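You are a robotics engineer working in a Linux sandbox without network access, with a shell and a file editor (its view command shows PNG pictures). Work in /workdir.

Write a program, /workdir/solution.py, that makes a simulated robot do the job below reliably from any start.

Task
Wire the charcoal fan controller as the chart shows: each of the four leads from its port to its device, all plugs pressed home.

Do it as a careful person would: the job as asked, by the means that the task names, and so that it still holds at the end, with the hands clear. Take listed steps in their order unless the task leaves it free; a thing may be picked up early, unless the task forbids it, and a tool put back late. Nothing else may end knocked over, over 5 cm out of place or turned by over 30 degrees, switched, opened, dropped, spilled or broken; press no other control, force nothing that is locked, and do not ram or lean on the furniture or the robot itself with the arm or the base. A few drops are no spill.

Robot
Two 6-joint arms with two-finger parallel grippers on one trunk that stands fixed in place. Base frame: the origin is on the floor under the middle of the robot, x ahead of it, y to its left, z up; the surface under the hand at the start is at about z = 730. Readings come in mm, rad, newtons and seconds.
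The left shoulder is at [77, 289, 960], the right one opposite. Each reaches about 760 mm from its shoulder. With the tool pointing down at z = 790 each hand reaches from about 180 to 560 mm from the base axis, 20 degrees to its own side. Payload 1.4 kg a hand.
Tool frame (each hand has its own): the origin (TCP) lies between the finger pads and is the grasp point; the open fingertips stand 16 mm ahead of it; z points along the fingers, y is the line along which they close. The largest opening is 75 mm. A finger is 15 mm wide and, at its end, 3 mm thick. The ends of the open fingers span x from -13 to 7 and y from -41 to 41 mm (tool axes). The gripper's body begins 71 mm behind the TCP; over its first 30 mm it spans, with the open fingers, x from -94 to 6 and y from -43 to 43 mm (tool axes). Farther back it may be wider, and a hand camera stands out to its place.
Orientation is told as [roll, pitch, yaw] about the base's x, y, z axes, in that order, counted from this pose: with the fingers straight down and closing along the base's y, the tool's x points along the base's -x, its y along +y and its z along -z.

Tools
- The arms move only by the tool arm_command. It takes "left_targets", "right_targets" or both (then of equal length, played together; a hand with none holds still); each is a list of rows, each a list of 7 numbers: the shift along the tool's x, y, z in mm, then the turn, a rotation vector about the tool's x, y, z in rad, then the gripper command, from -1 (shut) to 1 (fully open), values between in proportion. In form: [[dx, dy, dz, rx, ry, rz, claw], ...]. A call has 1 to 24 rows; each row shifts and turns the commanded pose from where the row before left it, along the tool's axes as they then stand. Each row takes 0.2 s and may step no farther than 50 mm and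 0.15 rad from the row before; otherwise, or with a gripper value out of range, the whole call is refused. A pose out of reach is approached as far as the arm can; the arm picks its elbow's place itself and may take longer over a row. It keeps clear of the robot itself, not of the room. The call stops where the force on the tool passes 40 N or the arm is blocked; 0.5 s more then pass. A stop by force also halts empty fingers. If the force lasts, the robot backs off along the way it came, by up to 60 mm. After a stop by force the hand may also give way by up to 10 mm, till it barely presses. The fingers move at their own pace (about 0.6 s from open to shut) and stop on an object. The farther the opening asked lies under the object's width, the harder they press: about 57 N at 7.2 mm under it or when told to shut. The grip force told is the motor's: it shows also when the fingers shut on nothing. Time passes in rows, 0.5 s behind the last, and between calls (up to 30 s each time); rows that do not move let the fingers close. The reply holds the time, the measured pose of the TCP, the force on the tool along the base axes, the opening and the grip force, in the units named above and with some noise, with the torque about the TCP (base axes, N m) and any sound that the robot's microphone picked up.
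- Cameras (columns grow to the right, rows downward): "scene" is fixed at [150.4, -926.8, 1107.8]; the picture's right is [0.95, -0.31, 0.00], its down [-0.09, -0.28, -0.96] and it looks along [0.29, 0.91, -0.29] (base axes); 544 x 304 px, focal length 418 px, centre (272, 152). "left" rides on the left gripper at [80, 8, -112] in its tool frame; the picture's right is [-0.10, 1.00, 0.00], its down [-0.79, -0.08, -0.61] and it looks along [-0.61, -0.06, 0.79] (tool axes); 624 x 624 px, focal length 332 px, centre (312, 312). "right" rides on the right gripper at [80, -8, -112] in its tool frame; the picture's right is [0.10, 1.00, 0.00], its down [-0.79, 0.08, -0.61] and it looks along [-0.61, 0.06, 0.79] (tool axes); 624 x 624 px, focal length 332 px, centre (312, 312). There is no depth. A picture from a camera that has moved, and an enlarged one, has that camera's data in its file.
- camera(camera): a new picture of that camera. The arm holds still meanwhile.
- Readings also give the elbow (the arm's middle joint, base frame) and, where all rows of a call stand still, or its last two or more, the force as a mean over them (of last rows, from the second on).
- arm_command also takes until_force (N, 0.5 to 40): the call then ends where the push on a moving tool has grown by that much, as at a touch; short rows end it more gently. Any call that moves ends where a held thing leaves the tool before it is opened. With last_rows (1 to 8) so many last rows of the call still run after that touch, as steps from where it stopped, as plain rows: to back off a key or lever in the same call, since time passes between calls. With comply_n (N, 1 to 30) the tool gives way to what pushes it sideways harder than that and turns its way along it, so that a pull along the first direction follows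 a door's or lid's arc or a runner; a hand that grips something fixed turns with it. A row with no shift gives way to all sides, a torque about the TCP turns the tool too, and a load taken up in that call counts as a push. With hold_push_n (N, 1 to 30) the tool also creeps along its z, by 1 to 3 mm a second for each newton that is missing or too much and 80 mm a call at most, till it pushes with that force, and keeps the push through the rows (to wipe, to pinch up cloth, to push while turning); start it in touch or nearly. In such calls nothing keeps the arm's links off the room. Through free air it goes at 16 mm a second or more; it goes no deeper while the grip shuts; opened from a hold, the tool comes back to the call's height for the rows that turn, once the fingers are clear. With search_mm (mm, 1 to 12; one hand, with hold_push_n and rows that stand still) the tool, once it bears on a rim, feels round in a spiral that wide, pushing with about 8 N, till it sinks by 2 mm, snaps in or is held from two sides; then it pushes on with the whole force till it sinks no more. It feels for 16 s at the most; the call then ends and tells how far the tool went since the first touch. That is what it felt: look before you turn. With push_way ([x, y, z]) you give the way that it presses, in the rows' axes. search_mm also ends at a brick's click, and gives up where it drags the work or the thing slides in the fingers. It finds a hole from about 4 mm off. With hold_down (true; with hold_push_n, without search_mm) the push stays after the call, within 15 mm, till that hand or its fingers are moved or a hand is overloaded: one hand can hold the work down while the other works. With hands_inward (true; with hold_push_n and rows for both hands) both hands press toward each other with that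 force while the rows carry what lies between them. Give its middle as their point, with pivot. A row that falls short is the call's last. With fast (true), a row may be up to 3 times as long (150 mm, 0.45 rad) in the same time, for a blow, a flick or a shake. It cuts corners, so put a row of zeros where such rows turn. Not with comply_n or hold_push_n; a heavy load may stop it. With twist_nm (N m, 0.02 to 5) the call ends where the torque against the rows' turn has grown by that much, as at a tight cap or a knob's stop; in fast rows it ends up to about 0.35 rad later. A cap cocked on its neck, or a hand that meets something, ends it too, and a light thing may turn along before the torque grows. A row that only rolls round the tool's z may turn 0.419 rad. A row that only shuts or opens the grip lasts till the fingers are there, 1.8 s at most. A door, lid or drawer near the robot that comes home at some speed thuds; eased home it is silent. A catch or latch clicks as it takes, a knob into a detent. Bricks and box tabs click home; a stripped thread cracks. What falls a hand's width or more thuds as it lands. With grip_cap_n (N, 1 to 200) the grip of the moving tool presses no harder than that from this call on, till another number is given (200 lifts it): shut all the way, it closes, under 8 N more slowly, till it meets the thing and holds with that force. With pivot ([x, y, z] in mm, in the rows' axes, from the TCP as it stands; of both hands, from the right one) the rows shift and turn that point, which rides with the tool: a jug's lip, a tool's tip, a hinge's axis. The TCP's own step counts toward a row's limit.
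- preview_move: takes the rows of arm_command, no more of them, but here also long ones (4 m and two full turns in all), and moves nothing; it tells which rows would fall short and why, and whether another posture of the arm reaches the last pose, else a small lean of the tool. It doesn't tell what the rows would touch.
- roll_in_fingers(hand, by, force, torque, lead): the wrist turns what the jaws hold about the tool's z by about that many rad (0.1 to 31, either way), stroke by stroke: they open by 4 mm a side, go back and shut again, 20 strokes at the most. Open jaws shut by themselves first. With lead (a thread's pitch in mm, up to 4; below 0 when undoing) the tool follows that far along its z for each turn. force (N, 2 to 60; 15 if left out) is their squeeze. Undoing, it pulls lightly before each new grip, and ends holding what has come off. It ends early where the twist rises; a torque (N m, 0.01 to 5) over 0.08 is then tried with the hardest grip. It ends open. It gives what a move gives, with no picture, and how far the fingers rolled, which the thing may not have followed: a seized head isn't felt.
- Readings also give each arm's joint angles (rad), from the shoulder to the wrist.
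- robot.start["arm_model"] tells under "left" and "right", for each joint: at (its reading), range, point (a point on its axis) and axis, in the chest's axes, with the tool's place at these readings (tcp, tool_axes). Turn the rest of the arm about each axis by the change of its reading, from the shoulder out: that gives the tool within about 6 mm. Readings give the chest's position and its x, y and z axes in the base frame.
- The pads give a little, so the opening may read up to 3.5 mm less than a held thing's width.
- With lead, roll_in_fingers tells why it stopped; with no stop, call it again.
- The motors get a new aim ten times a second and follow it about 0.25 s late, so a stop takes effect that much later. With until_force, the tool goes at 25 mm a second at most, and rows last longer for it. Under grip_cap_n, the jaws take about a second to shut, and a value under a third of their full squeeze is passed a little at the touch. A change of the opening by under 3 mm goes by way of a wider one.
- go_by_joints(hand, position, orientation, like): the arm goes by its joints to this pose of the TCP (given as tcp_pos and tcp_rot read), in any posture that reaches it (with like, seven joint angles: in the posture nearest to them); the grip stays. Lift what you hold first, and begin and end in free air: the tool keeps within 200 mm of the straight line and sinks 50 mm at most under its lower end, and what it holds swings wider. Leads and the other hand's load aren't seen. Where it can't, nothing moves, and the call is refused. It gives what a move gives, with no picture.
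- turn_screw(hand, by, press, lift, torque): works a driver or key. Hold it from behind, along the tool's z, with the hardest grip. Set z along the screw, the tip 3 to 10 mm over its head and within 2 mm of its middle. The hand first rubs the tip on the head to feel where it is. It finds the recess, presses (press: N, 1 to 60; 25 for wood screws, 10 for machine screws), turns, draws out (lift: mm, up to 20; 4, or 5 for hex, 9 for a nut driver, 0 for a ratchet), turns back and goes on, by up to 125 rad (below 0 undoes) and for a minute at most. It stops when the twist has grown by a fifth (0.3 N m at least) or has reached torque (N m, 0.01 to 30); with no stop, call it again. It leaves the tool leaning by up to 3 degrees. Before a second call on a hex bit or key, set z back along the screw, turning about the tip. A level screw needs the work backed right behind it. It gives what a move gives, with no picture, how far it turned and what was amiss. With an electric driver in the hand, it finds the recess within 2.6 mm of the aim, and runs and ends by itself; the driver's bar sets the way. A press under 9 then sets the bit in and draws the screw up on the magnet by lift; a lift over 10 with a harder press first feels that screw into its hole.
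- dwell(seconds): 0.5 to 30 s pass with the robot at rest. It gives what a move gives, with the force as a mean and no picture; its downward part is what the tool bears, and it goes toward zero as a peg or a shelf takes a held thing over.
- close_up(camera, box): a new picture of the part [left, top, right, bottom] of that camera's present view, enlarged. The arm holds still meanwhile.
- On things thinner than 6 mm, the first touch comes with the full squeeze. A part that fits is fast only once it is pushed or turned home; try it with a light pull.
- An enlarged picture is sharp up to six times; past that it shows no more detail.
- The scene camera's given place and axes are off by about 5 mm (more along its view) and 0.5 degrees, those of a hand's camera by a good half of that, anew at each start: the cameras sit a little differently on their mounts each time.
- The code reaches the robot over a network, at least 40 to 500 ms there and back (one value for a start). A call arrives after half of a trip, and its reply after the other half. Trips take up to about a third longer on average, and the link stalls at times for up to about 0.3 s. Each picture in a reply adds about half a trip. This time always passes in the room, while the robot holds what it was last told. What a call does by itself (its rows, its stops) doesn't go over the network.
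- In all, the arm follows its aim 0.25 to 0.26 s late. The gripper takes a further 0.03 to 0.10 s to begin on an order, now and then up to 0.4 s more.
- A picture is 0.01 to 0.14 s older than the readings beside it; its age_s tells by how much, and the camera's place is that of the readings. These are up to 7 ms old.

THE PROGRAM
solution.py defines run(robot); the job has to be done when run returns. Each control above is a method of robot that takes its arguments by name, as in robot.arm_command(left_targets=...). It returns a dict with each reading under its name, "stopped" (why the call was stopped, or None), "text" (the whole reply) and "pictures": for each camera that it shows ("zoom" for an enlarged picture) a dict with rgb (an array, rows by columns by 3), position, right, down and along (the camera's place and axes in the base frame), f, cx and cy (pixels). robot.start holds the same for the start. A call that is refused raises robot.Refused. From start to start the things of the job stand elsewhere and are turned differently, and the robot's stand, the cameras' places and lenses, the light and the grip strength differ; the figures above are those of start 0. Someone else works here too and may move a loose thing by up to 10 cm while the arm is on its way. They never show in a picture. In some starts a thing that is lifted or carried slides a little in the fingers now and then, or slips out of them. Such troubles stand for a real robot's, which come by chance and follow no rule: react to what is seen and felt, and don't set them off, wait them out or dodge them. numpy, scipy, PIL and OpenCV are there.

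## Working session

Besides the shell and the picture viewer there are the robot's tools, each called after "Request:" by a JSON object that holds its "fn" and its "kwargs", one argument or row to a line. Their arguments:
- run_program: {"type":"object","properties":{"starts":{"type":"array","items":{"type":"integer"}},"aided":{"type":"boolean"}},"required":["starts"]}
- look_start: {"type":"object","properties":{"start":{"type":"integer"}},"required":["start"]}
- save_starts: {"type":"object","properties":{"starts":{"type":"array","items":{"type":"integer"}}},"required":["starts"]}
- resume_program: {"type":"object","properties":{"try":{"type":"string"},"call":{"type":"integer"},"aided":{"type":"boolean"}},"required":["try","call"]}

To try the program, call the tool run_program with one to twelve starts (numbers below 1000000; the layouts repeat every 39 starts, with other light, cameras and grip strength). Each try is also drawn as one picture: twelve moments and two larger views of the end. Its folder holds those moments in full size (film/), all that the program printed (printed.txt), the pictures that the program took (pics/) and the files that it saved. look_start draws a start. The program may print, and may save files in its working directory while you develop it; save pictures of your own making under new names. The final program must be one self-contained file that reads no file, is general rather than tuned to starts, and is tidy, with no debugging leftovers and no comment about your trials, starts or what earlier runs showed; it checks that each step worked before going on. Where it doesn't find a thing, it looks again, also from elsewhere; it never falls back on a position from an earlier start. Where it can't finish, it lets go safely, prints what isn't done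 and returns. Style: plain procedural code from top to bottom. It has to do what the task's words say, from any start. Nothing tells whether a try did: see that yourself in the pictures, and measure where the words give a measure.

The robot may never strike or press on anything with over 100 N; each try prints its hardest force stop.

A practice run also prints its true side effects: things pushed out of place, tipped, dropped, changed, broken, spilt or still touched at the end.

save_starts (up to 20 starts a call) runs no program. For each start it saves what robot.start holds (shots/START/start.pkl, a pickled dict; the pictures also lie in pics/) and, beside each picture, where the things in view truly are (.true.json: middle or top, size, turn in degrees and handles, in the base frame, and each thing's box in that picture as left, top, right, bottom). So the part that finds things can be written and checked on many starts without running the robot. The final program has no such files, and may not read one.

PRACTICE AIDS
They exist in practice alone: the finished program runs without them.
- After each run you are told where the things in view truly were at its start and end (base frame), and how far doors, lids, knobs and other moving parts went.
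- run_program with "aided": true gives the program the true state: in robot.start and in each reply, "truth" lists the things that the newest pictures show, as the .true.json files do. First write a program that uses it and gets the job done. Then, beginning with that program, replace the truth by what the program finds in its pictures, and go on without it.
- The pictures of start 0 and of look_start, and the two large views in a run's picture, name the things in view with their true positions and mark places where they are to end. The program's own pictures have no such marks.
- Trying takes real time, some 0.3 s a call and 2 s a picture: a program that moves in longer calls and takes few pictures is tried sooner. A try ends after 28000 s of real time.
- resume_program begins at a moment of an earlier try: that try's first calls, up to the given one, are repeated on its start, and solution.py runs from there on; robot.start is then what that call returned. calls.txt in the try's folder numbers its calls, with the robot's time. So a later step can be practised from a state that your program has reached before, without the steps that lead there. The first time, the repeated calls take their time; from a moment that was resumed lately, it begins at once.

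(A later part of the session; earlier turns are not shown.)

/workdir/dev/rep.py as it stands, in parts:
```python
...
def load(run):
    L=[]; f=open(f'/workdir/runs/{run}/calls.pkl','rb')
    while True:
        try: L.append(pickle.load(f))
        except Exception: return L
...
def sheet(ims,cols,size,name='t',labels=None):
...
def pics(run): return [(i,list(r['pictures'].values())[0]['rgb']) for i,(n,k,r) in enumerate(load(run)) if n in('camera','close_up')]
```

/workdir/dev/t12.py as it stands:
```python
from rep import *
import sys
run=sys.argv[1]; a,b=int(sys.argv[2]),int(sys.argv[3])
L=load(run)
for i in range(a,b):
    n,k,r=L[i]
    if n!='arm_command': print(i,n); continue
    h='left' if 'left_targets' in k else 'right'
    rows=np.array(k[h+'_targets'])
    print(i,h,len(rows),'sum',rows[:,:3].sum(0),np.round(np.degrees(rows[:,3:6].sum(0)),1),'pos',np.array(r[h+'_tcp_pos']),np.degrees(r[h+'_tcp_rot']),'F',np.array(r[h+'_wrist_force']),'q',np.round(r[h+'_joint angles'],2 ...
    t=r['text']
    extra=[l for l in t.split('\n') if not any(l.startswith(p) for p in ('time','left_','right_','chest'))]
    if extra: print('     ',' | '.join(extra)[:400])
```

```bash
cd /workdir/dev && python - <<'E'
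from rep import *
import re
for s in (0,1,25,35):
    L=load(f'021_start{s}'); print('==',s,len(L)); n=0
    for i,(nm,k,r) in enumerate(L):
        if nm=='arm_command':
            ks=[q for q in r if 'out of reach' in q]
            if ks or r['stopped']:
                h='left' if 'left_targets' in k else 'right'; n+=1
                if n<16: print(i,h,np.array(r[h+'_tcp_pos']),np.degrees(r[h+'_tcp_rot']).round(),(r[ks[0]][-70:] if ks else ''),(r['stopped'] or '')[:70])
    print(n)
print(ks if ks else [q for q in r])
E
```

```text
== 0 787
272 left [282.3 -95.6 814.5] [ -2. -28.   4.] w 4: the arm would meet the robot's body; short by 3.0 mm and 0.0 rad) 
274 left [278.5 -91.7 812.4] [ -1. -28.   4.] 1: the arm would meet the robot's body; short by 6.0 mm and 0.017 rad) 
288 left [285.4 -99.3 811.3] [ -0. -19.   4.] 4: the arm would meet the robot's body; short by 8.0 mm and 0.017 rad) 
293 left [280.1 -98.7 812.6] [ -2. -27.   5.] 2: the arm would meet the robot's body; short by 7.0 mm and 0.017 rad) 
300 left [280.1 -96.8 818. ] [ -2. -29.   5.] w 3: the arm would meet the robot's body; short by 3.0 mm and 0.0 rad) 
302 left [272.7 -88.7 812.2] [ -0. -27.   4.] 2: the arm would meet the robot's body; short by 5.0 mm and 0.017 rad) 
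314 left [283.3 -96.4 816.7] [ -2. -29.   5.] w 2: the arm would meet the robot's body; short by 4.0 mm and 0.0 rad) 
316 left [279.6 -89.3 813.1] [ -0. -28.   4.] 2: the arm would meet the robot's body; short by 7.0 mm and 0.017 rad) 
330 left [282.8 -94.  811.1] [ -1. -26.   4.] 1: the arm would meet the robot's body; short by 3.0 mm and 0.017 rad) 
344 left [279.6 -93.2 811.8] [ -1. -28.   5.] 2: the arm would meet the robot's body; short by 6.0 mm and 0.017 rad) 
365 left [383.3 219.1 746.3] [-2. -2. 28.]  stopped in row 1 (left hand): the held thing left the tool; the comman
366 left [367.7 256.4 744.9] [ 2.  1. 32.]  stopped in row 6 (left hand): the force on the tool passed its limit a
373 left [336.3 450.3 936.9] [47. 25. 12.] t 4 at its end (1 is at the shoulder); short by 13.0 mm and 0.035 rad) 
375 left [330.7 455.2 937.9] [48. 27. 11.] nt 4 at its end (1 is at the shoulder); short by 10.0 mm and 0.07 rad) 
377 left [331.1 465.7 941.8] [51. 29. 11.] nt 4 at its end (1 is at the shoulder); short by 11.0 mm and 0.07 rad) 
141
== 1 2639
284 left [ 289.7 -119.4  804.9] [  7. -24.  -6.] 1: the arm would meet the robot's body; short by 4.0 mm and 0.017 rad) 
285 left [ 289.7 -119.4  804.9] [  7. -24.  -6.] 1: the arm would meet the robot's body; short by 7.0 mm and 0.017 rad) 
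299 left [ 290.2 -119.8  804.4] [  7. -22.  -6.] 2: the arm would meet the robot's body; short by 7.0 mm and 0.017 rad) 
313 left [ 285.8 -120.8  805.9] [  6. -23.  -6.] 3: the arm would meet the robot's body; short by 6.0 mm and 0.017 rad) 
326 left [ 287.8 -120.4  805.3] [  6. -24.  -6.] 1: the arm would meet the robot's body; short by 4.0 mm and 0.017 rad) 
327 left [ 287.9 -120.4  805.4] [  6. -24.  -6.] 1: the arm would meet the robot's body; short by 7.0 mm and 0.017 rad) 
341 left [ 288.8 -120.4  805.2] [  7. -23.  -5.] 2: the arm would meet the robot's body; short by 7.0 mm and 0.017 rad) 
355 left [ 290.6 -119.4  804. ] [  7. -23.  -5.] 2: the arm would meet the robot's body; short by 7.0 mm and 0.017 rad) 
409 left [302.4 187.8 757.3] [  5. -17.  -2.] : the arm would meet the robot's body; short by 11.0 mm and 0.017 rad) 
411 left [303.7 188.2 763.9] [  5. -17.  -2.]  1: the arm would meet the robot's body; short by 12.0 mm and 0.0 rad) 
426 left [391.3 196.  735.4] [ -3. -28.  -1.]  8: the arm would meet the robot's body; short by 14.0 mm and 0.0 rad) stopped in row 9 (left hand): the arm was blocked (hand on something o
428 left [327.4 234.2 739.8] [  4. -21.  -2.] : the arm would meet the robot's body; short by 14.0 mm and 0.035 rad) 
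429 left [324.4 235.7 739.9] [  4. -21.  -1.] 1: the arm would meet the robot's body; short by 23.0 mm and 0.07 rad) 
431 left [324.  235.8 739.8] [  4. -21.  -1.] : the arm would meet the robot's body; short by 37.0 mm and 0.087 rad) 
433 left [325.9 235.1 737.7] [  4. -22.  -1.]  stopped in row 2 (left hand): the force on the tool passed its limit a
1075
== 25 1647
491 right [326.4  59.2 817.4] [ -1. -38.   2.] 1: the arm would meet the robot's body; short by 5.0 mm and 0.017 rad) 
505 right [328.9  59.2 813.7] [ -2. -34.   3.] 3: the arm would meet the robot's body; short by 5.0 mm and 0.017 rad) 
506 right [328.9  59.3 813.8] [ -2. -34.   3.] 1: the arm would meet the robot's body; short by 6.0 mm and 0.017 rad) 
507 right [328.9  59.3 813.8] [ -2. -34.   3.] 1: the arm would meet the robot's body; short by 6.0 mm and 0.017 rad) 
508 right [328.9  59.4 813.8] [ -2. -34.   3.] 1: the arm would meet the robot's body; short by 6.0 mm and 0.017 rad) 
509 right [328.9  59.4 813.8] [ -2. -34.   3.] 1: the arm would meet the robot's body; short by 6.0 mm and 0.017 rad) 
510 right [328.9  59.4 813.8] [ -2. -34.   3.] 1: the arm would meet the robot's body; short by 6.0 mm and 0.017 rad) 
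1278 left [331.8  98.8 795.4] [  4. -25.  -4.] 2: the arm would meet the robot's body; short by 8.0 mm and 0.017 rad) 
1279 left [331.8  98.8 795.4] [  4. -25.  -4.] 1: the arm would meet the robot's body; short by 8.0 mm and 0.017 rad) 
1280 left [331.8  98.8 795.4] [  4. -25.  -4.] 1: the arm would meet the robot's body; short by 8.0 mm and 0.017 rad) 
1281 left [331.8  98.8 795.4] [  4. -25.  -4.] 1: the arm would meet the robot's body; short by 7.0 mm and 0.017 rad) 
1282 left [331.8  98.8 795.4] [  4. -25.  -4.] 1: the arm would meet the robot's body; short by 8.0 mm and 0.017 rad) 
12
== 35 1343
137 right [571.2   5.1 797.7] [ -0. -36.   2.]  stopped in row 6 (right hand): the arm was blocked; the commanded pose
260 right [571.3   6.5 799.3] [  0. -36.   1.]  stopped in row 6 (right hand): the arm was blocked; the commanded pose
324 right [576.    3.8 813.7] [ -2. -40.   3.]  stopped in row 6 (right hand): the arm was blocked; the commanded pose
1104 right [ 507.5 -330.9  918.2] [ -4. -32.  99.] int 4 at its end (1 is at the shoulder); short by 12.0 mm and 0.0 rad) 
4
['stopped', 'text', 'time', 'left_tcp_pos', 'left_tcp_rot', 'left_wrist_force', 'left_torque', 'left_opening', 'left_finger_force', 'left_joint angles', 'left_elbow', 'right_tcp_pos', 'right_tcp_rot', 'right_wrist_force', 'right_torque', 'right_opening', 'right_finger_force', 'right_joint angles', 'right_elbow', "right joints allow a turn about the tool's z of", 'chest position', 'chest axes', 'stops so far', 'truth']
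```

```bash
cd /workdir/runs && grep -v 'survey.*\[\]$' 021_start25/notes.txt | cut -c1-140 | head -150; cat 021_start25/printed.txt
```

```text
32 bench [337.5  75.4 729.4] 0.3
32 == ('yellow', 'device') 0 28 [15, 22, 29, 35]
34 survey yellow [(0.71, array([ 252.9, -203.7]), 24), (0.67, array([ 279.1, -246. ]), 32)]
36 room 42.75 tilt 22 [ 258.4 -197.6    4. ]
43 down [ 0.8 -1.   1.5] 0.94 -0.9
50 grip 6.4 [ 58. -83.  36.] -67 28
52 push 2.1 13.8 None
54 push 2.7 11.0 (array([-1.4, -0.2,  9.4]), np.float64(14.3), np.float64(0.62))
56 push 3.3 8.8 (array([-2.8, -0.3, 12.1]), np.float64(19.0), np.float64(0.66))
58 push 3.9 7.8 (array([-2.3, -0.3,  9.8]), np.float64(22.9), np.float64(0.66))
60 push 4.5 6.2 (array([-4.4, -0.1, 13.5]), np.float64(27.9), np.float64(0.63))
63 held (array([  7.2,   0.1, -15. ]), np.float64(40.4), np.float64(0.62))
65 held (array([-3.5, -0.1, 12. ]), np.float64(27.4), np.float64(0.9))
67 hover 0 [ 2.4 -1.2 -4. ]
77 peck 0 [1.8 1.8 1.8] -0.6 [-5.3  0.  12.6] 34.6
79   miss [2.8 2.4 0. ] 0.9 True
82 peck 1 [3.5 2.1 1.1] -2.0 [-5.3  0.  12.6] 34.6
84   miss [3.8 2.4 0. ] 3.9 True
91 peck 2 [1.1 0.8 3.9] 1.9 [-2.2 -0.5  7.8] 30.4
93   miss [6.1 2.5 0. ] 3.4 True
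96 peck 3 [6.3 4.  0.9] -2.2 [-2.2 -0.5  7.8] 30.4
98   miss [6.1 2.5 0. ] 3.3 True
105 peck 4 [ 0.1  0.2 -0.1] -9.4 [-2.2 -0.5  7.8] 30.4
108 home 17 snap True -12.9
111 == ('red', 'device') 0 28 [15, 22, 29, 35]
113 survey red [(0.79, array([ 199.6, -360.6]), -24), (0.76, array([ 214.2, -318.9]), -16)]
115 room 30.0 tilt 15 [ 215.6 -320.1    3.7]
122 down [-1.3  1.4  2.7] 1.0 -1.6
129 grip 6.6 [ 58. -83.  36.] -74 28
131 push 2.1 13.4 None
133 push 2.7 12.2 (array([-4.1, -0.1, 10.3]), np.float64(11.8), np.float64(0.77))
135 push 3.3 9.7 (array([-1.9, -0.3,  9.5]), np.float64(11.5), np.float64(0.9))
137 push 3.9 6.7 (array([-3.4, -0.2, 10.3]), np.float64(20.2), np.float64(1.0))
139 push 4.5 6.1 (array([-3. , -0.3,  8.9]), np.float64(22.9), np.float64(0.95))
141 push 5.1 4.5 (array([-3.6, -0.2, 10.2]), np.float64(26.5), np.float64(0.95))
144 held (array([-6.7, -0.1, 13.8]), np.float64(34.6), np.float64(0.73))
146 hover 0 [ 2.   0.8 -2.2]
156 peck 0 [1.2 0.4 2.1] -0.6 [-5.6 -0.1 11.4] 34.8
158   miss [ 2.4 -1.7  0. ] 0.7 True
161 peck 1 [ 2.8 -0.6  1. ] -3.0 [-6.5 -0.  12.6] 37.2
163   miss [ 1.9 -1.8  0. ] 1.0 True
170 peck 2 [1.1 0.4 0.1] -10.2 [-6.4 -0.  12.4] 37.0
173 home 17 snap True -13.2
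177 == ('black', 'device') 0 28 [15, 22, 29, 35]
179 survey black [(0.69, array([223.5, 403.7]), -8), (0.62, array([226.6, 449.9]), 0)]
187 survey black [(0.84, array([194.5, 399.6]), -8)]
189 survey black [(0.68, array([162.8,  39.5]), 176)]
189 fetch [ 65.  464.2   1.8] -2 10 120.0 to [140.  370.    6.3]
196 pinched 2.8
203 survey black [(0.82, array([216.3, 392.3]), 16), (0.76, array([184.5, 406.2]), 8)]
205 room 20.25 tilt 15 [185.2 406.3   4.5]
212 down [-0.8  0.8  3.2] 0.94 2.0
218 grip 7.2 [58. 83. 36.] -76 28
220 push 2.1 12.9 None
222 push 2.7 11.3 (array([-5.8,  0.3, 12. ]), np.float64(11.6), np.float64(0.56))
224 push 3.3 9.8 (array([-5.3,  0.8, 11.1]), np.float64(15.5), np.float64(0.6))
226 push 3.9 7.2 (array([-4. ,  0.8, 10.3]), np.float64(18.6), np.float64(0.6))
228 push 4.5 4.4 (array([-4.3,  0.7,  8.7]), np.float64(28.7), np.float64(0.9))
231 held (array([-4.6,  0.7,  9. ]), np.float64(30.8), np.float64(0.74))
233 hover 0 [ 2.9  1.7 -1.9]
243 peck 0 [ 1.6 -0.9 -0.5] -5.6 [-3.8  0.8  8.1] 29.5
246 home 17 snap True -8.8
249 == ('blue', 'device') 0 28 [15, 22, 29, 35]
251 survey blue [(0.94, array([272.2, 287.6]), 0), (0.85, array([266.4, 335.6]), 0)]
253 room 42.0 tilt None [268.6 335.3   3.9]
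253 fetch [219.7 284.4   1.8] 4 10 45.0 to [180.  270.    6.3]
262 pinched 2.6
269 survey blue [(0.97, array([262.1, 333.8]), 8), (0.91, array([191.6, 263.4]), 16)]
271 room 52.5 tilt 15 [192.6 261.6   5.5]
277 down [1.8 0.1 0. ] 1.0 0.9
284 grip 7.9 [58. 83. 36.] -70 28
287 push 2.1 -0.5 None
290 held None
292 held None
294 held None
297 == ('blue', 'device') 1 28 [15, 22, 29, 35]
299 survey blue [(0.96, array([199. , 252.9]), 16), (0.93, array([257.6, 332.3]), 8)]
301 room 42.0 tilt 15 [199.1 250.9   5.5]
306 down [-1.8 -0.4  1.7] 1.0 1.4
311 down [0.1 0.6 0.8] 1.0 0.9
317 grip 7.4 [58. 83. 36.] -71 28
319 push 2.1 15.0 None
320 push 2.7 14.6 None
321 push 3.3 13.3 None
323 push 3.9 11.8 (array([-3.1,  0.8,  4.6]), np.float64(10.5), np.float64(0.95))
325 push 4.5 9.8 (array([-3.7,  0.8,  4.8]), np.float64(16.1), np.float64(0.97))
327 push 5.1 7.0 (array([-4.5,  0.8,  5.3]), np.float64(23.8), np.float64(1.03))
329 push 5.7 4.4 (array([-4.7,  0.8,  5.2]), np.float64(30.0), np.float64(1.0))
332 held (array([-4.6,  0.8,  5. ]), np.float64(31.6), np.float64(1.0))
334 hover 0 [ 1.6 -0.1 -0.5]
344 peck 0 [-0.  -0.2 -0.7] -5.6 [-5.   0.8  5.6] 32.5
347 home 17 snap True -8.9
351 == ('red', 'port') 0 28 [15, 22, 29, 35]
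353 survey red [(0.76, array([ 201. , -362.1]), -24)]
355 room 60.0 tilt 15 [ 201.4 -363.9    3.3]
362 down [2.1 1.6 1.9] 1.0 -1.3
367 down [ 3.5 -1.2  1.5] 1.0 -1.0
372 down [ 3.6 -2.4  1.5] 1.0 -1.0
379 down [ 2.1 -1.3  2.2] 1.0 -1.0
386 grip 7.2 [ 58. -83.  36.] -74 28
388 push 2.1 14.7 None
389 push 2.7 13.4 None
391 push 3.3 12.0 (array([-0.9, -1.6, -1.6]), np.float64(25.2), np.float64(0.69))
394 held (array([ 2. , -1.3, -2.4]), np.float64(17.3), np.float64(0.79))
396 hover 0 [ 0.7  2.2 -0.8]
406 peck 0 [-0.7  0.5 -0. ] -9.8 [-3.1 -0.   9. ] 15.1
409 home 17 snap True -12.5
414 == ('yellow', 'port') 0 28 [15, 22, 29, 35]
416 survey yellow [(0.76, array([ 166.8, -202.8]), -32)]
416 fetch [  91.9 -168.8    1.8] -23 30 67.5 to [ 140.  -295.     6.3]
425 pinched 1.0
426 fetch [  82.7 -164.8    1.8] -23 20 76.5 to [ 140.  -295.     6.3]
435 pinched 0.7
436 fetch [  73.2 -160.8    1.8] -22 20 85.5 to [ 140.  -295.     6.3]
444 pinched 2.1
451 survey yellow [(0.82, array([ 150.9, -293.4]), -8)]
453 room 60.0 tilt 15 [ 152.3 -291.     4.5]
458 down [ 1.1 -0.3  1.4] 1.0 -1.0
465 grip 7.3 [ 58. -83.  36.] -74 28
468 push 2.1 9.8 (array([-1. , -0.4,  6.6]), np.float64(8.5), np.float64(0.72))
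470 push 2.7 9.0 (array([-2.3, -0.3,  9.3]), np.float64(19.4), np.float64(0.77))
472 push 3.3 7.9 (array([-2. , -0.3,  7.7]), np.float64(15.3), np.float64(0.81))
474 push 3.9 6.3 (array([-3.7, -0.2,  9.5]), np.float64(30.1), np.float64(0.71))
477 held (array([-1.7, -0.5,  6.3]), np.float64(13.2), np.float64(0.74))
479 held (array([-4.8, -0.1, 11.6]), np.float64(31.1), np.float64(0.9))
481 hover 0 [ 1.7  1.6 -1.1]
491 peck 0 [0.1 0.6 1.8] 0.1 [-5.7 -0.  11.9] 35.8
493   miss [22.5  6.8  0. ] 9.0 True
496 peck 1 [10.2 10.6 11.1] 10.1 [-5.6 -0.  11.5] 36.4
498   miss [48.6 15.1  0. ] 22.8 True
505 peck 2 [ 0.8 -0.2 -1.1] -5.2 [-4.3 -0.2  9.8] 32.8
511 home 33  False 92.2
517 == ('yellow', 'port') 1 28 [15, 22, 29, 35]
519 survey yellow [(0.69, array([ 141.8, -195.3]), -176)]
519 fetch [ 140.9 -216.4    1.8] 33 30 25.5 to [ 220.  -295.     6.3]
521 fetch [ 133.7 -220.6    1.8] 29 10 120.0 to [ 220.  -295.     6.3]
523 fetch [ 142.8 -214.9    1.8] 35 30 120.0 to [ 220.  -295.     6.3]
527 survey yellow [(0.7, array([ 140. , -196.4]), -168)]
527 fetch [ 139.6 -219.7    1.8] 32 20 28.5 to [ 220.  -295.     6.3]
529 fetch [ 148.3 -212.4    1.8] 47 30 22.5 to [ 220.  -295.     6.3]
531 fetch [ 132.2 -223.9    1.8] 27 10 120.0 to [ 220.  -295.     6.3]
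533 fetch [ 141.4 -218.5    1.8] 33 20 120.0 to [ 220.  -295.     6.3]
537 survey yellow [(0.72, array([ 141.8, -196.8]), -176)]
537 fetch [ 140.3 -219.3    1.8] 32 20 27.0 to [ 220.  -295.     6.3]
539 fetch [ 132.4 -224.     1.8] 29 10 34.5 to [ 220.  -295.     6.3]
541 fetch [ 147.8 -213.     1.8] 45 30 18.0 to [ 220.  -295.     6.3]
543 fetch [ 132.2 -223.9    1.8] 27 10 120.0 to [ 220.  -295.     6.3]
545 fetch [ 141.3 -218.5    1.8] 33 20 120.0 to [ 220.  -295.     6.3]
547 fetch [ 149.9 -210.9    1.8] 49 30 120.0 to [ 220.  -295.     6.3]
551 survey yellow [(0.7, array([ 143.3, -196.8]), -176)]
blue device: the plug did not swing round
red port: a pose is out of reach
yellow port: the plug did not snap in
yellow port: no plug could be taken
yellow port: no plug could be taken
yellow port: no plug could be taken
black port: no plug could be taken
black port: no plug could be taken
black port: the plug did not swing round
black port: the plug did not snap in
yellow port: no plug could be taken
yellow port: no plug could be taken
yellow port: no plug could be taken
yellow port: no plug could be taken
not done: [('yellow', 'port')]
```

```bash
cd /workdir/dev && cat > t13.py <<'E'
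from rep import *
import sys
run=sys.argv[1]; idx=[int(a) for a in sys.argv[2].split(',')]
P=dict(pics(run)); ks=[min(P,key=lambda k:abs(k-i)) for i in idx]
sheet([P[k] for k in ks],int(sys.argv[3]),int(sys.argv[4]),labels=ks)
E
python t13.py 021_start25 34,416,418,428,438,451,519,521,1000 3 420
```

```text
(no output)
```

View /workdir/view/t.png

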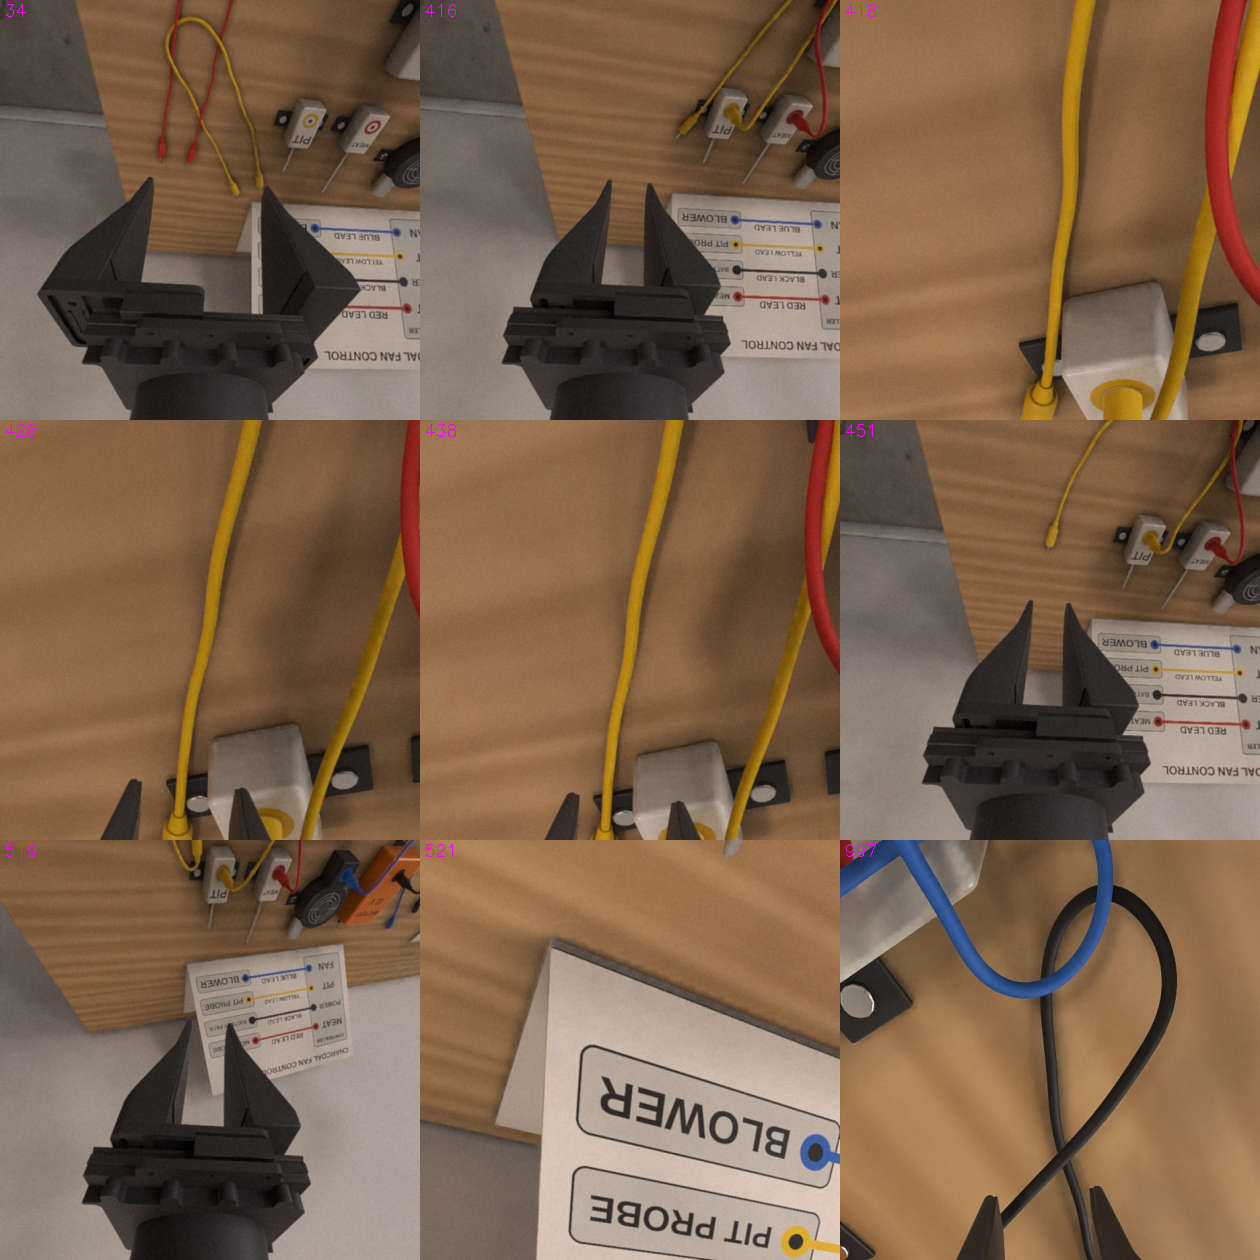

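```bash
cd /workdir/runs && for s in 0 1 25 35; do tail -1 021_start$s/notes.txt; tail -1 021_start$s/calls.txt | cut -c1-100; stat -c '%w %y' 021_start$s/calls.pkl; stat -c '%y' 021_start$s/film.png; done; grep -v 'survey.*\[\]$' 021_start35/notes.txt | cut -c1-140 | head -110; cat 021_start35/printed.txt
```

```text
782 == ('yellow', 'port') 3 28 [15, 22, 29, 35]
786 979.2 s arm_command
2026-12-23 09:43:31.156949497 +0000 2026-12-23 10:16:08.608861590 +0000
1970-01-01 00:00:00.000000000 +0000
2638 real 4688
2638 2432.4 s arm_command
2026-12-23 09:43:31.056949502 +0000 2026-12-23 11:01:38.676738986 +0000
1970-01-01 00:00:00.000000000 +0000
1646 real 3720
1646 2225.6 s arm_command
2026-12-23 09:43:31.060289083 +0000 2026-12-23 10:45:31.564782418 +0000
1970-01-01 00:00:00.000000000 +0000
1342 real 3308
1342 1849.2 s arm_command
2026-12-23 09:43:29.284949581 +0000 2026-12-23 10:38:37.479449872 +0000
1970-01-01 00:00:00.000000000 +0000
28 bench [436.6  74.  729.5] 0.4
28 == ('yellow', 'device') 0 28 [22, 29, 35]
30 survey yellow [(0.81, array([ 190.1, -315.6]), 16), (0.79, array([ 201.8, -362.2]), 16)]
32 room 42.0 tilt 22 [ 194.3 -315.4    5.1]
39 down [2.5 0.3 1.5] 0.94 0.5
46 down [-0.6 -0.   2.6] 0.98 0.8
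53 grip 6.7 [-27. -60.  36.] -67 28
55 push 2.1 13.6 None
57 push 2.7 11.9 (array([-3.6,  0.8, 11.3]), np.float64(12.6), np.float64(1.0))
59 push 3.3 9.0 (array([-3.9,  0.8, 11.3]), np.float64(19.5), np.float64(0.89))
61 push 3.9 6.9 (array([-2.9,  0.7, 10.1]), np.float64(22.1), np.float64(0.88))
63 push 4.5 5.7 (array([-2.9,  0.7, 10.2]), np.float64(24.6), np.float64(0.85))
66 held (array([-3.9,  0.8, 11.2]), np.float64(26.9), np.float64(0.82))
68 hover 0 [ 4.1 -2.2 -4.3]
78 peck 0 [0.8 0.1 1.3] -10.1 [-4.5  0.8 12. ] 27.3
81 home 17 snap True -13.7
84 == ('red', 'device') 0 34 [22, 29, 35]
86 survey red [(0.85, array([ 122.2, -329.1]), -8), (0.8, array([ 133.5, -419.9]), 8)]
88 room 31.5 tilt 22 [ 133.3 -422.6    4. ]
94 down [-0.3  1.2  3. ] 0.96 0.5
100 grip 6.8 [-27. -60.  36.] -68 34
103 push 2.1 10.1 (array([-3.6,  0.8, 12.1]), np.float64(19.3), np.float64(0.91))
105 push 2.7 8.7 (array([-3.7,  0.9, 12.2]), np.float64(23.2), np.float64(0.98))
107 push 3.3 5.8 (array([-4.5,  0.9, 13.1]), np.float64(31.5), np.float64(0.95))
110 held (array([-5.2,  1. , 13.9]), np.float64(33.4), np.float64(0.95))
112 hover 0 [ 4.9 -1.5 -2.4]
122 peck 0 [ 1.4 -0.4  2.7] -4.1 [-5.7  1.  14.7] 34.6
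124   miss [-3.  -2.2  0. ] -0.1 True
127 peck 1 [-2.4 -2.3 -0.5] -4.4 [-5.6  1.  14.6] 34.2
129   miss [-3.1 -2.4  0. ] -0.2 True
136 peck 2 [ 1.1 -0.8 -3.8] -13.7 [-5.6  1.  14.5] 34.1
140 == ('red', 'device') 1 34 [22, 29, 35]
142 survey red [(0.81, array([ 130. , -330.5]), 32), (0.78, array([ 143.1, -426.8]), 88)]
144 room 10.5 tilt 22 [ 130.7 -331.2    4. ]
144 fetch [  80.7 -359.     1.8] 30 10 45.0 to [ 140.  -245.     6.3]
153 pinched 2.4
160 survey red [(0.8, array([ 141.4, -415.7]), 16), (0.75, array([ 175. , -240.8]), -56)]
162 room 36.75 tilt 22 [ 141.4 -417.5    3.9]
169 down [1.4 1.8 2.3] 0.98 0.6
176 grip 5.8 [-27. -60.  36.] -67 34
178 push 2.1 12.9 None
180 push 2.7 11.9 (array([-2.3,  0.9, 10.3]), np.float64(15.0), np.float64(0.97))
182 push 3.3 8.3 (array([-3.9,  0.9, 11.9]), np.float64(25.9), np.float64(0.91))
184 push 3.9 5.2 (array([-4.4,  1. , 12.7]), np.float64(35.3), np.float64(0.85))
187 held (array([-3.6,  0.9, 11.8]), np.float64(34.0), np.float64(0.68))
189 held (array([-3.3,  0.9, 11.1]), np.float64(33.9), np.float64(0.63))
191 held (array([-3. ,  0.9, 10.9]), np.float64(32.9), np.float64(0.7))
195 == ('red', 'device') 2 34 [22, 29, 35]
197 survey red [(0.83, array([ 169.3, -245.4]), -8), (0.66, array([ 140.6, -409.7]), -24)]
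197 fetch [ 115.7 -249.7    1.8] 36 10 45.0 to [ 180.  -295.     6.3]
205 pinched 2.4
212 survey red [(0.77, array([ 189.4, -305. ]), -24), (0.61, array([ 166.6, -421.3]), 160)]
214 room 44.25 tilt 29 [ 192.2 -306.1    3.6]
221 down [ 2.2 -0.8  2.8] 0.88 0.9
228 down [1.  0.2 3.3] 0.88 0.8
235 grip 7.1 [-27. -60.  36.] -61 34
238 push 2.1 10.8 (array([-1.6,  0.8, 12.8]), np.float64(17.0), np.float64(0.98))
240 push 2.7 9.3 (array([-1.7,  0.8, 12.8]), np.float64(21.0), np.float64(0.98))
242 push 3.3 6.4 (array([-2.6,  0.9, 13.8]), np.float64(29.0), np.float64(1.0))
244 push 3.9 4.8 (array([-2.7,  1. , 14. ]), np.float64(33.0), np.float64(0.95))
247 held (array([-3.4,  1. , 14.9]), np.float64(34.3), np.float64(0.95))
249 hover 0 [ 4.5 -1.5 -4.4]
259 peck 0 [0.4 1.3 0. ] -13.4 [-3.5  1.  15. ] 34.4
263 == ('red', 'device') 3 34 [22, 29, 35]
265 survey red [(0.84, array([ 122.1, -383.4]), 128), (0.71, array([ 201.3, -307.2]), 96)]
265 fetch [  94.9 -405.2    1.8] -11 10 45.0 to [ 140.  -295.     6.3]
274 pinched 2.8
281 survey red [(0.79, array([ 189.6, -317.8]), 64), (0.7, array([ 151.5, -308.9]), -88)]
283 room 31.5 tilt 35 [ 189.7 -316.3    4.6]
289 down [ 1.5 -0.2  2. ] 0.58 0.0
296 grip 5.6 [ 58. -83.  36.] -53 34
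298 push 2.1 12.5 None
300 push 2.7 12.0 (array([ 1.3,  0.8, 10.9]), np.float64(12.4), np.float64(0.93))
302 push 3.3 11.2 (array([ 1.3,  0.8, 10.8]), np.float64(14.2), np.float64(0.93))
304 push 3.9 9.0 (array([ 0.6,  0.9, 11.6]), np.float64(20.2), np.float64(0.93))
306 push 4.5 5.4 (array([ 2.7,  0.7, 10. ]), np.float64(22.5), np.float64(0.93))
308 push 5.1 3.0 (array([-0.3,  0.8, 12.8]), np.float64(35.1), np.float64(0.91))
311 held (array([-0.6,  0.9, 15. ]), np.float64(32.6), np.float64(0.87))
313 hover 0 [ 3.9  1.  -2.2]
323 peck 0 [ 1.6 -1.6 -1.3] -6.2 [-1.   0.9 13.8] 37.7
328 == ('black', 'device') 0 28 [15, 22, 29, 35]
330 survey black [(0.85, array([265.1, 399.1]), 24), (0.84, array([284.3, 355.5]), 24)]
330 fetch [150.  379.8   1.8] 5 20 120.0 to [140.  420.    6.3]
339 pinched 2.1
346 survey black [(0.86, array([133.7, 414.1]), 8), (0.78, array([277.3, 360.6]), 8)]
348 room 57.75 tilt 22 [136.6 416.2   4.1]
354 down [ 2.  -0.1  3.3] 0.94 2.8
359 down [ 1.5 -0.5  3.3] 0.9 2.6
366 grip 6.5 [58. 83. 36.] -68 28
369 push 2.1 8.1 (array([-2.7, -0.8, 11.2]), np.float64(22.5), np.float64(0.9))
371 push 2.7 6.3 (array([-2.5, -0.7, 10.5]), np.float64(27.3), np.float64(0.98))
374 held (array([-2.4, -0.7, 10.3]), np.float64(28.1), np.float64(0.95))
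376 hover 0 [ 2.6  2.2 -3.8]
386 peck 0 [-1.3 -0.3  0.4] -4.6 [-2.4 -0.7 10.3] 28.1
388   miss [-5.7  0.7  0. ] -4.1 True
391 peck 1 [-5.4  1.2 -0.1] -1.7 [-2.4 -0.7 10.3] 28.1
393   miss [-6.   0.6  0. ] -4.6 True
400 peck 2 [ 2.7 -0.2  4.2] -1.3 [-2.4 -0.7 10.3] 28.1
402   miss [-5.1  0.9  0. ] 0.3 True
405 peck 3 [-4.   0.8 -0.4] -1.9 [-2.4 -0.7 10.3] 28.1
407   miss [-4.2  0.8  0. ] 1.0 True
414 peck 4 [-0.3 -1.6  1.1] -5.8 [-2.4 -0.7 10.3] 28.1
417 home 17 snap True -10.2
420 == ('blue', 'device') 0 28 [15, 22, 29, 35]
422 survey blue [(0.97, array([145.3, 307. ]), -16), (0.93, array([130. , 262.2]), -16)]
424 room 23.25 tilt 22 [146.9 306.7   5.7]
429 down [0.6 2.3 2. ] 0.96 1.8
436 grip 7.0 [58. 83. 36.] -67 28
439 push 2.1 8.4 (array([-3.5, -0.6, 12.1]), np.float64(25.8), np.float64(0.92))
442 held (array([-4. , -0.7, 12.8]), np.float64(26.8), np.float64(0.92))
red device: the arm was stopped: stopped in row 6 (right hand): the arm was blocked; the commanded pose is now the measured one
red device: the plug did not swing round
red device: the arm was stopped: stopped in row 6 (right hand): the arm was blocked; the commanded pose is now the measured one
red device: the arm was stopped: stopped in row 6 (right hand): the arm was blocked; the commanded pose is now the measured one
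red port: no plug could be taken
red port: no plug could be taken
red port: no plug could be taken
red port: no plug could be taken
red device: no plug could be taken
red device: no plug could be taken
red device: no plug could be taken
red device: no plug could be taken
red port: no plug could be taken
red port: no plug could be taken
red port: no plug could be taken
red port: no plug could be taken
not done: [('red', 'device'), ('red', 'port')]
```

View /workdir/runs/021_start35/film.png

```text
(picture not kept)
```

```bash
cd /workdir/dev && sed -i "s/'left_','right_','chest'))\]/'left_','right_','chest','left joints','right joints'))]/" t12.py && python t12.py 021_start35 133 140; python t12.py 021_start35 257 262;python t12.py 021_start35 321 326; python t12.py 021_start35 77 82;  python t12.py 021_start1 92 98; python - <<'E'
from rep import *
for s in (0,1,25,35):
    L=load(f'021_start{s}')
    print(s,[(i,r['heard'][:30]) for i,(n,k,r) in enumerate(L) if r.get('heard')][:30])
E
```

```text
133 right 1 sum [-7.2  2.  -8.2] [-0.6 -1.1 -0.1] pos [570.1   6.  815.3] [ -0.6 -35.7   2. ] F [-2.4 -2.5 -0.3] q [0.6, 1.11, 0.0, 0.86, 0.64, 1.9, 0.48]
134 right 6 sum [13.6 -4.7 15.9] [0.6 1.4 0. ] pos [571.5   4.  807.6] [ -0.4 -35.9   1.7] F [1.1 1.1 1.9] q [0.59, 1.11, 0.0, 0.89, 0.6, 1.9, 0.48]
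135 right 3 sum [22.2 -5.6  7. ] [ 1.1  3.5 -1.5] pos [570.7   4.6 805.3] [ -0.3 -35.6   1.7] F [1.  1.7 2.5] q [0.59, 1.11, 0.0, 0.89, 0.6, 1.89, 0.48]
136 right 9 sum [ 56.4 -14.2  27.1] [ 3.   9.2 -3. ] pos [568.4   4.2 797.8] [ -0.4 -34.9   2. ] F [1.1 1.2 9.2] q [0.59, 1.12, 0.0, 0.89, 0.6, 1.89, 0.48]
137 right 6 sum [36.5 -8.  22.9] [ 1.9  5.8 -1.7] pos [571.2   5.1 797.7] [ -0.3 -35.8   1.7] F [-0.8 -0.4  2. ] q [0.6, 1.12, 0.0, 0.9, 0.57, 1.9, 0.48]
      heard: snap | stops so far: 1 | stopped in row 6 (right hand): the arm was blocked; the commanded pose is now the measured one
138 right 23 sum [  -4.5 -352.8   15.8] [4.  9.4 4.1] pos [ 561.  -350.8  795.6] [ -2.2 -26.   -3.3] F [1.5 0.9 1.5] q [-0.09, 0.81, 0.0, 1.46, 0.42, 1.6, -0.03]
      heard: pop | stops so far: 1
139 right 1 sum [0. 0. 0.] [-0.  0.  0.] pos [ 560.1 -350.7  794.5] [ -1.9 -26.   -3.2] F [0.7 0.  0.9] q [-0.09, 0.81, 0.0, 1.46, 0.41, 1.59, -0.03]
      stops so far: 1
257 right 5 sum [12.3 -2.5 12.7] [ 0.3  0.8 -0.2] pos [571.    7.7 814.6] [  0.2 -36.2   1.4] F [-1.4 -1.6  2.2] q [0.6, 1.1, 0.0, 0.88, 0.61, 1.9, 0.48]
      stops so far: 1
258 right 3 sum [20.5 -4.2  3.8] [ 0.9  3.6 -1. ] pos [569.3   7.7 812.8] [  0.2 -36.    1.5] F [6.1 3.5 4. ] q [0.6, 1.1, 0.0, 0.89, 0.6, 1.89, 0.48]
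      stops so far: 1
259 right 9 sum [ 56.5 -14.8  26.5] [ 3.1  9.2 -3.1] pos [568.    6.9 801.2] [  0.1 -35.5   1.4] F [3.2 1.9 8. ] q [0.6, 1.11, 0.0, 0.91, 0.58, 1.89, 0.48]
      stops so far: 1
260 right 6 sum [38.8 -8.2 26.2] [ 1.9  5.8 -1.8] pos [571.3   6.5 799.3] [  0.4 -36.4   1. ] F [-0.1 -1.2  2.6] q [0.6, 1.11, 0.0, 0.92, 0.55, 1.9, 0.48]
      heard: snap | stops so far: 2 | stopped in row 6 (right hand): the arm was blocked; the commanded pose is now the measured one
261 right 18 sum [ -46.9 -241.1   29.1] [-1.5  7.9 -6.6] pos [ 628.2 -234.4  810.6] [ -2.5 -28.2   8.7] F [-0.5  0.   1.4] q [0.13, 1.05, 0.0, 0.95, 0.65, 1.6, -0.02]
      heard: pop | stops so far: 2
321 right 5 sum [10.6 -6.3 12.1] [ 0.8  0.9 -1. ] pos [576.2   2.4 813.3] [ -2.3 -39.5   2.7] F [-1.9  0.6  3.2] q [0.6, 1.07, 0.0, 0.96, 0.52, 1.95, 0.45]
      stops so far: 2
322 right 4 sum [24.8 -6.2  7.4] [ 1.2  4.  -1.3] pos [575.7   2.7 812.2] [ -2.2 -39.3   2.8] F [-2.4  0.1  5.6] q [0.6, 1.08, 0.0, 0.96, 0.52, 1.95, 0.45]
      stops so far: 2
323 right 9 sum [ 59.4 -12.5  23.8] [ 2.5  9.5 -3.5] pos [573.3   2.8 808.5] [ -2.  -38.9   2.9] F [-2.4 -0.9 13.6] q [0.6, 1.07, 0.0, 0.98, 0.51, 1.94, 0.45]
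      stops so far: 2
324 right 6 sum [37.1 -7.1 18.1] [ 1.6  6.  -2. ] pos [576.    3.8 813.7] [ -2.2 -40.2   2.7] F [-0.4 -1.   0.7] q [0.61, 1.06, 0.0, 0.98, 0.49, 1.95, 0.45]
      stops so far: 3 | stopped in row 6 (right hand): the arm was blocked; the commanded pose is now the measured one
325 right 18 sum [ -25.  -252.3   50.5] [-3.  12.6 -5. ] pos [ 624.5 -246.9  800.2] [ -2.1 -26.8   8.1] F [0.3 1.3 0.6] q [0.1, 1.07, 0.0, 0.96, 0.65, 1.59, -0.04]
      stops so far: 3
77 right 3 sum [17.1 -5.5  3.4] [ 0.6  3.5 -0.3] pos [574.4 -87.9 807.1] [  0.2 -29.1   1.9] F [5.2 2.5 1. ] q [0.42, 0.98, 0.0, 1.1, 0.58, 1.75, 0.34]
78 right 7 sum [48.1 -9.6 26.1] [ 2.1  8.4 -1.5] pos [571.3 -87.7 798.3] [  0.2 -28.5   2. ] F [ 0.2 -0.1  8.1] q [0.42, 0.99, 0.0, 1.12, 0.57, 1.75, 0.34]
79 right 5 sum [31.5 -5.5 23.1] [ 1.3  5.2 -0.9] pos [570.2 -88.1 791.6] [  0.2 -28.1   1.9] F [-0.9  0.2 13.3] q [0.42, 1.0, 0.0, 1.12, 0.56, 1.74, 0.34]
      heard: snap
80 right 12 sum [-85.   18.1 -39.8] [ -4.  -15.7   2.8] pos [573.8 -88.1 796. ] [  0.3 -29.2   1.7] F [-2.4 -0.7  1.5] q [0.42, 0.99, 0.0, 1.12, 0.55, 1.75, 0.34]
81 right 6 sum [-39.7   7.8 -21.4] [-1.6 -6.3  1.3] pos [575.2 -88.4 798.8] [  0.2 -29.5   1.7] F [ 1.1  1.5 -6.8] q [0.42, 0.99, 0.0, 1.12, 0.55, 1.76, 0.34]
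92 left 6 sum [14.8 -1.4 14. ] [0.2 1.8 1.6] pos [429.1 100.5 798.7] [  3.4 -22.3  -5.1] F [0.2 0.3 1.9] q [0.54, 0.6, 0.0, 1.79, 0.42, 1.79, 0.43]
93 left 2 sum [9.1 4.1 1.5] [-0.6  2.1  0.1] pos [428.9 100.9 798.6] [  3.5 -22.3  -5.2] F [ 0.1 -0.3  3.7] q [0.54, 0.6, 0.0, 1.79, 0.42, 1.79, 0.43]
94 left 5 sum [30.   7.4 13.9] [-1.5  5.6  1.1] pos [428.  101.  795.3] [  3.6 -22.   -5.3] F [0.5 0.9 8.6] q [0.54, 0.61, 0.0, 1.8, 0.42, 1.79, 0.42]
95 left 3 sum [19.3  4.3 11.8] [-0.9  3.5  0.6] pos [427.4 101.4 790.3] [  3.8 -21.7  -5.4] F [-0.4  1.1 16. ] q [0.54, 0.62, 0.0, 1.8, 0.41, 1.79, 0.42]
      heard: snap
96 left 8 sum [-54.2 -14.1 -22. ] [  2.8 -10.4  -2. ] pos [429.2 100.8 790.7] [  3.5 -22.2  -5. ] F [-3.   1.8  3.3] q [0.54, 0.62, 0.0, 1.8, 0.4, 1.79, 0.43]
97 left 4 sum [-23.5  -5.6 -11.2] [ 1.1 -4.2 -0.9] pos [429.7 100.3 791. ] [  3.4 -22.4  -5. ] F [ 0.2  0.3 -3.7] q [0.54, 0.62, 0.0, 1.8, 0.39, 1.79, 0.43]
0 [(72, 'snap'), (113, 'snap'), (173, 'snap'), (229, 'snap'), (355, 'thud'), (364, 'pop'), (373, 'thud')]
1 [(95, 'snap'), (140, 'snap'), (195, 'snap'), (238, 'snap'), (382, 'pop')]
25 [(106, 'snap'), (171, 'snap'), (244, 'snap'), (345, 'snap'), (407, 'snap'), (516, 'thud'), (750, 'snap'), (1640, 'snap')]
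35 [(79, 'snap'), (137, 'snap'), (138, 'pop'), (260, 'snap'), (261, 'pop'), (415, 'snap'), (469, 'snap'), (887, 'snap'), (967, 'snap'), (1046, 'snap')]
```

```bash
cd /workdir/dev && python t13.py 021_start25 179,187,189,277,287,290,294,299,997 3 420; grep -v 'survey.*\[\]$' ../runs/021_start25/notes.txt | sed -n '/black., .port/,$p' | cut -c1-130 | head -90
```

```text
755 == ('black', 'port') 0 28 [15, 22, 29, 35]
759 survey black [(0.7, array([57.5, 38.7]), -8)]
759 fetch [224.7 372.9   1.8] 55 20 120.0 to [140.  295.    6.3]
761 fetch [217.3 363.4   1.8] 43 20 120.0 to [140.  295.    6.3]
763 fetch [208.7 355.9   1.8] 39 10 120.0 to [140.  295.    6.3]
772 pinched 5.8
773 fetch [-11.2 265.1   1.8] 57 10 120.0 to [140.  420.    6.3]
775 fetch [-15.  255.2   1.8] 81 10 120.0 to [140.  420.    6.3]
777 fetch [ -4.9 271.7   1.8] 31 10 120.0 to [140.  420.    6.3]
783 survey black [(0.66, array([57.4, 36.8]), 0)]
785 survey black [(0.66, array([180.3,  21.8]), -48), (0.63, array([237.5,  74. ]), -48)]
785 fetch [210.6 360.7   1.8] 37 20 120.0 to [140.  295.    6.3]
794 pinched 10.9
795 fetch [204.1 356.1   1.8] 34 10 120.0 to [140.  295.    6.3]
804 pinched 4.0
811 survey black [(0.82, array([ 74.5, 310.6]), 72)]
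813 not seen
813 fetch [ 45.6 240.    1.8] 69 10 64.5 to [140.  295.    6.3]
820 pinched 0.9
821 fetch [ 50.6 251.7   1.8] 66 10 52.5 to [140.  295.    6.3]
830 pinched 2.6
839 survey black [(0.71, array([56. , 38.7]), -8)]
841 survey black [(0.64, array([236.1,  75.5]), -48), (0.64, array([160.5, 296.2]), 24)]
843 not seen
843 fetch [150.3 292.8   1.8] 32 10 120.0 to [140.  270.    6.3]
852 pinched 11.4
853 fetch [ 47.6 242.4   1.8] 30 10 120.0 to [140.  270.    6.3]
860 pinched 2.2
869 survey black [(0.67, array([57.5, 40.2]), -8)]
871 survey black [(0.62, array([175.8,  32. ]), -56), (0.61, array([236.1,  75.5]), -48)]
871 fetch [ 49.5 237.2   1.8] 31 10 120.0 to [140.  270.    6.3]
880 pinched 2.9
887 == ('black', 'port') 1 28 [15, 22, 29, 35]
891 survey black [(0.71, array([57.5, 40.2]), -8)]
893 survey black [(0.66, array([237.5,  74. ]), -48)]
893 fetch [ 50.8 234.9   1.8] 38 10 120.0 to [140.  370.    6.3]
900 pinched 2.5
909 survey black [(0.67, array([51.5, 38.7]), -8)]
911 survey black [(0.65, array([237.5,  74. ]), -48), (0.62, array([180.3,  21.8]), -48)]
911 fetch [123.6 347.3   1.8] 64 10 120.0 to [140.  295.    6.3]
919 pinched 5.8
920 fetch [118.6 338.1   1.8] 61 10 120.0 to [140.  295.    6.3]
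927 pinched 0.7
928 fetch [112.7 328.7   1.8] 55 10 120.0 to [140.  295.    6.3]
935 pinched 1.4
944 survey black [(0.67, array([56. , 38.7]), -8)]
946 survey black [(0.63, array([230.3,  77.2]), -40), (0.62, array([178.8,  23.3]), -48)]
946 fetch [ 64.3 293.3   1.8] 56 10 120.0 to [140.  295.    6.3]
954 pinched 5.5
955 fetch [ 58.8 286.    1.8] 52 10 120.0 to [140.  295.    6.3]
962 pinched 2.4
971 survey black [(0.7, array([50. , 38.7]), -8)]
973 survey black [(0.67, array([178.8,  23.3]), -48)]
973 fetch [ 60.  310.2   1.8] 58 10 120.0 to [140.  295.    6.3]
980 pinched 10.9
981 fetch [ 47.  120.5   1.8] -4 10 120.0 to [140.  295.    6.3]
983 fetch [ 57.4 119.8   1.8] -4 10 120.0 to [140.  295.    6.3]
985 fetch [ 56.8 310.5   1.8] 61 10 120.0 to [140.  420.    6.3]
994 pinched 11.2
995 fetch [-13.8 141.8   1.8] 66 10 120.0 to [140.  420.    6.3]
1004 pinched 0.0
1005 fetch [ 52.  302.6   1.8] 56 10 120.0 to [140.  420.    6.3]
1012 pinched 2.4
1021 survey black [(0.68, array([51.5, 38.7]), -8)]
1023 survey black [(0.65, array([237.5,  74. ]), -48), (0.63, array([178.8,  23.3]), -48)]
1023 fetch [ 42.2 179.    1.8] -30 10 120.0 to [140.  295.    6.3]
1031 pinched 0.0
1032 fetch [ 51.3 173.8   1.8] -30 10 120.0 to [140.  295.    6.3]
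1034 fetch [ 59.8 168.9   1.8] -30 10 120.0 to [140.  295.    6.3]
1036 fetch [ 24.4 202.4   1.8] -21 10 120.0 to [140.  420.    6.3]
1044 pinched 0.0
1045 fetch [ 31.2 199.6   1.8] -23 10 120.0 to [140.  420.    6.3]
1052 pinched 0.0
1053 fetch [ 15.1 205.8   1.8] -20 10 120.0 to [140.  420.    6.3]
1060 pinched 0.0
1061 fetch [ 51.6 187.8   1.8] -28 10 120.0 to [220.  270.    6.3]
1068 pinched 0.0
1069 fetch [ 59.2 183.8   1.8] -27 10 120.0 to [220.  270.    6.3]
1078 pinched 0.0
1079 fetch [ 69.  178.9   1.8] -26 20 120.0 to [220.  270.    6.3]
1083 == ('black', 'port') 2 28 [15, 22, 29, 35]
1087 survey black [(0.67, array([56. , 38.7]), -8)]
1089 survey black [(0.64, array([178.8,  23.3]), -48)]
1089 fetch [ 46.2 207.    1.8] -25 10 120.0 to [140.  295.    6.3]
1097 pinched 0.0
1098 fetch [ 55.8 202.2   1.8] -28 10 120.0 to [140.  295.    6.3]
1105 pinched 0.0
1106 fetch [ 65.2 197.1   1.8] -29 10 120.0 to [140.  295.    6.3]
1113 pinched 0.0
1114 fetch [ 40.9 415.3   1.8] 74 10 120.0 to [140.  420.    6.3]
```

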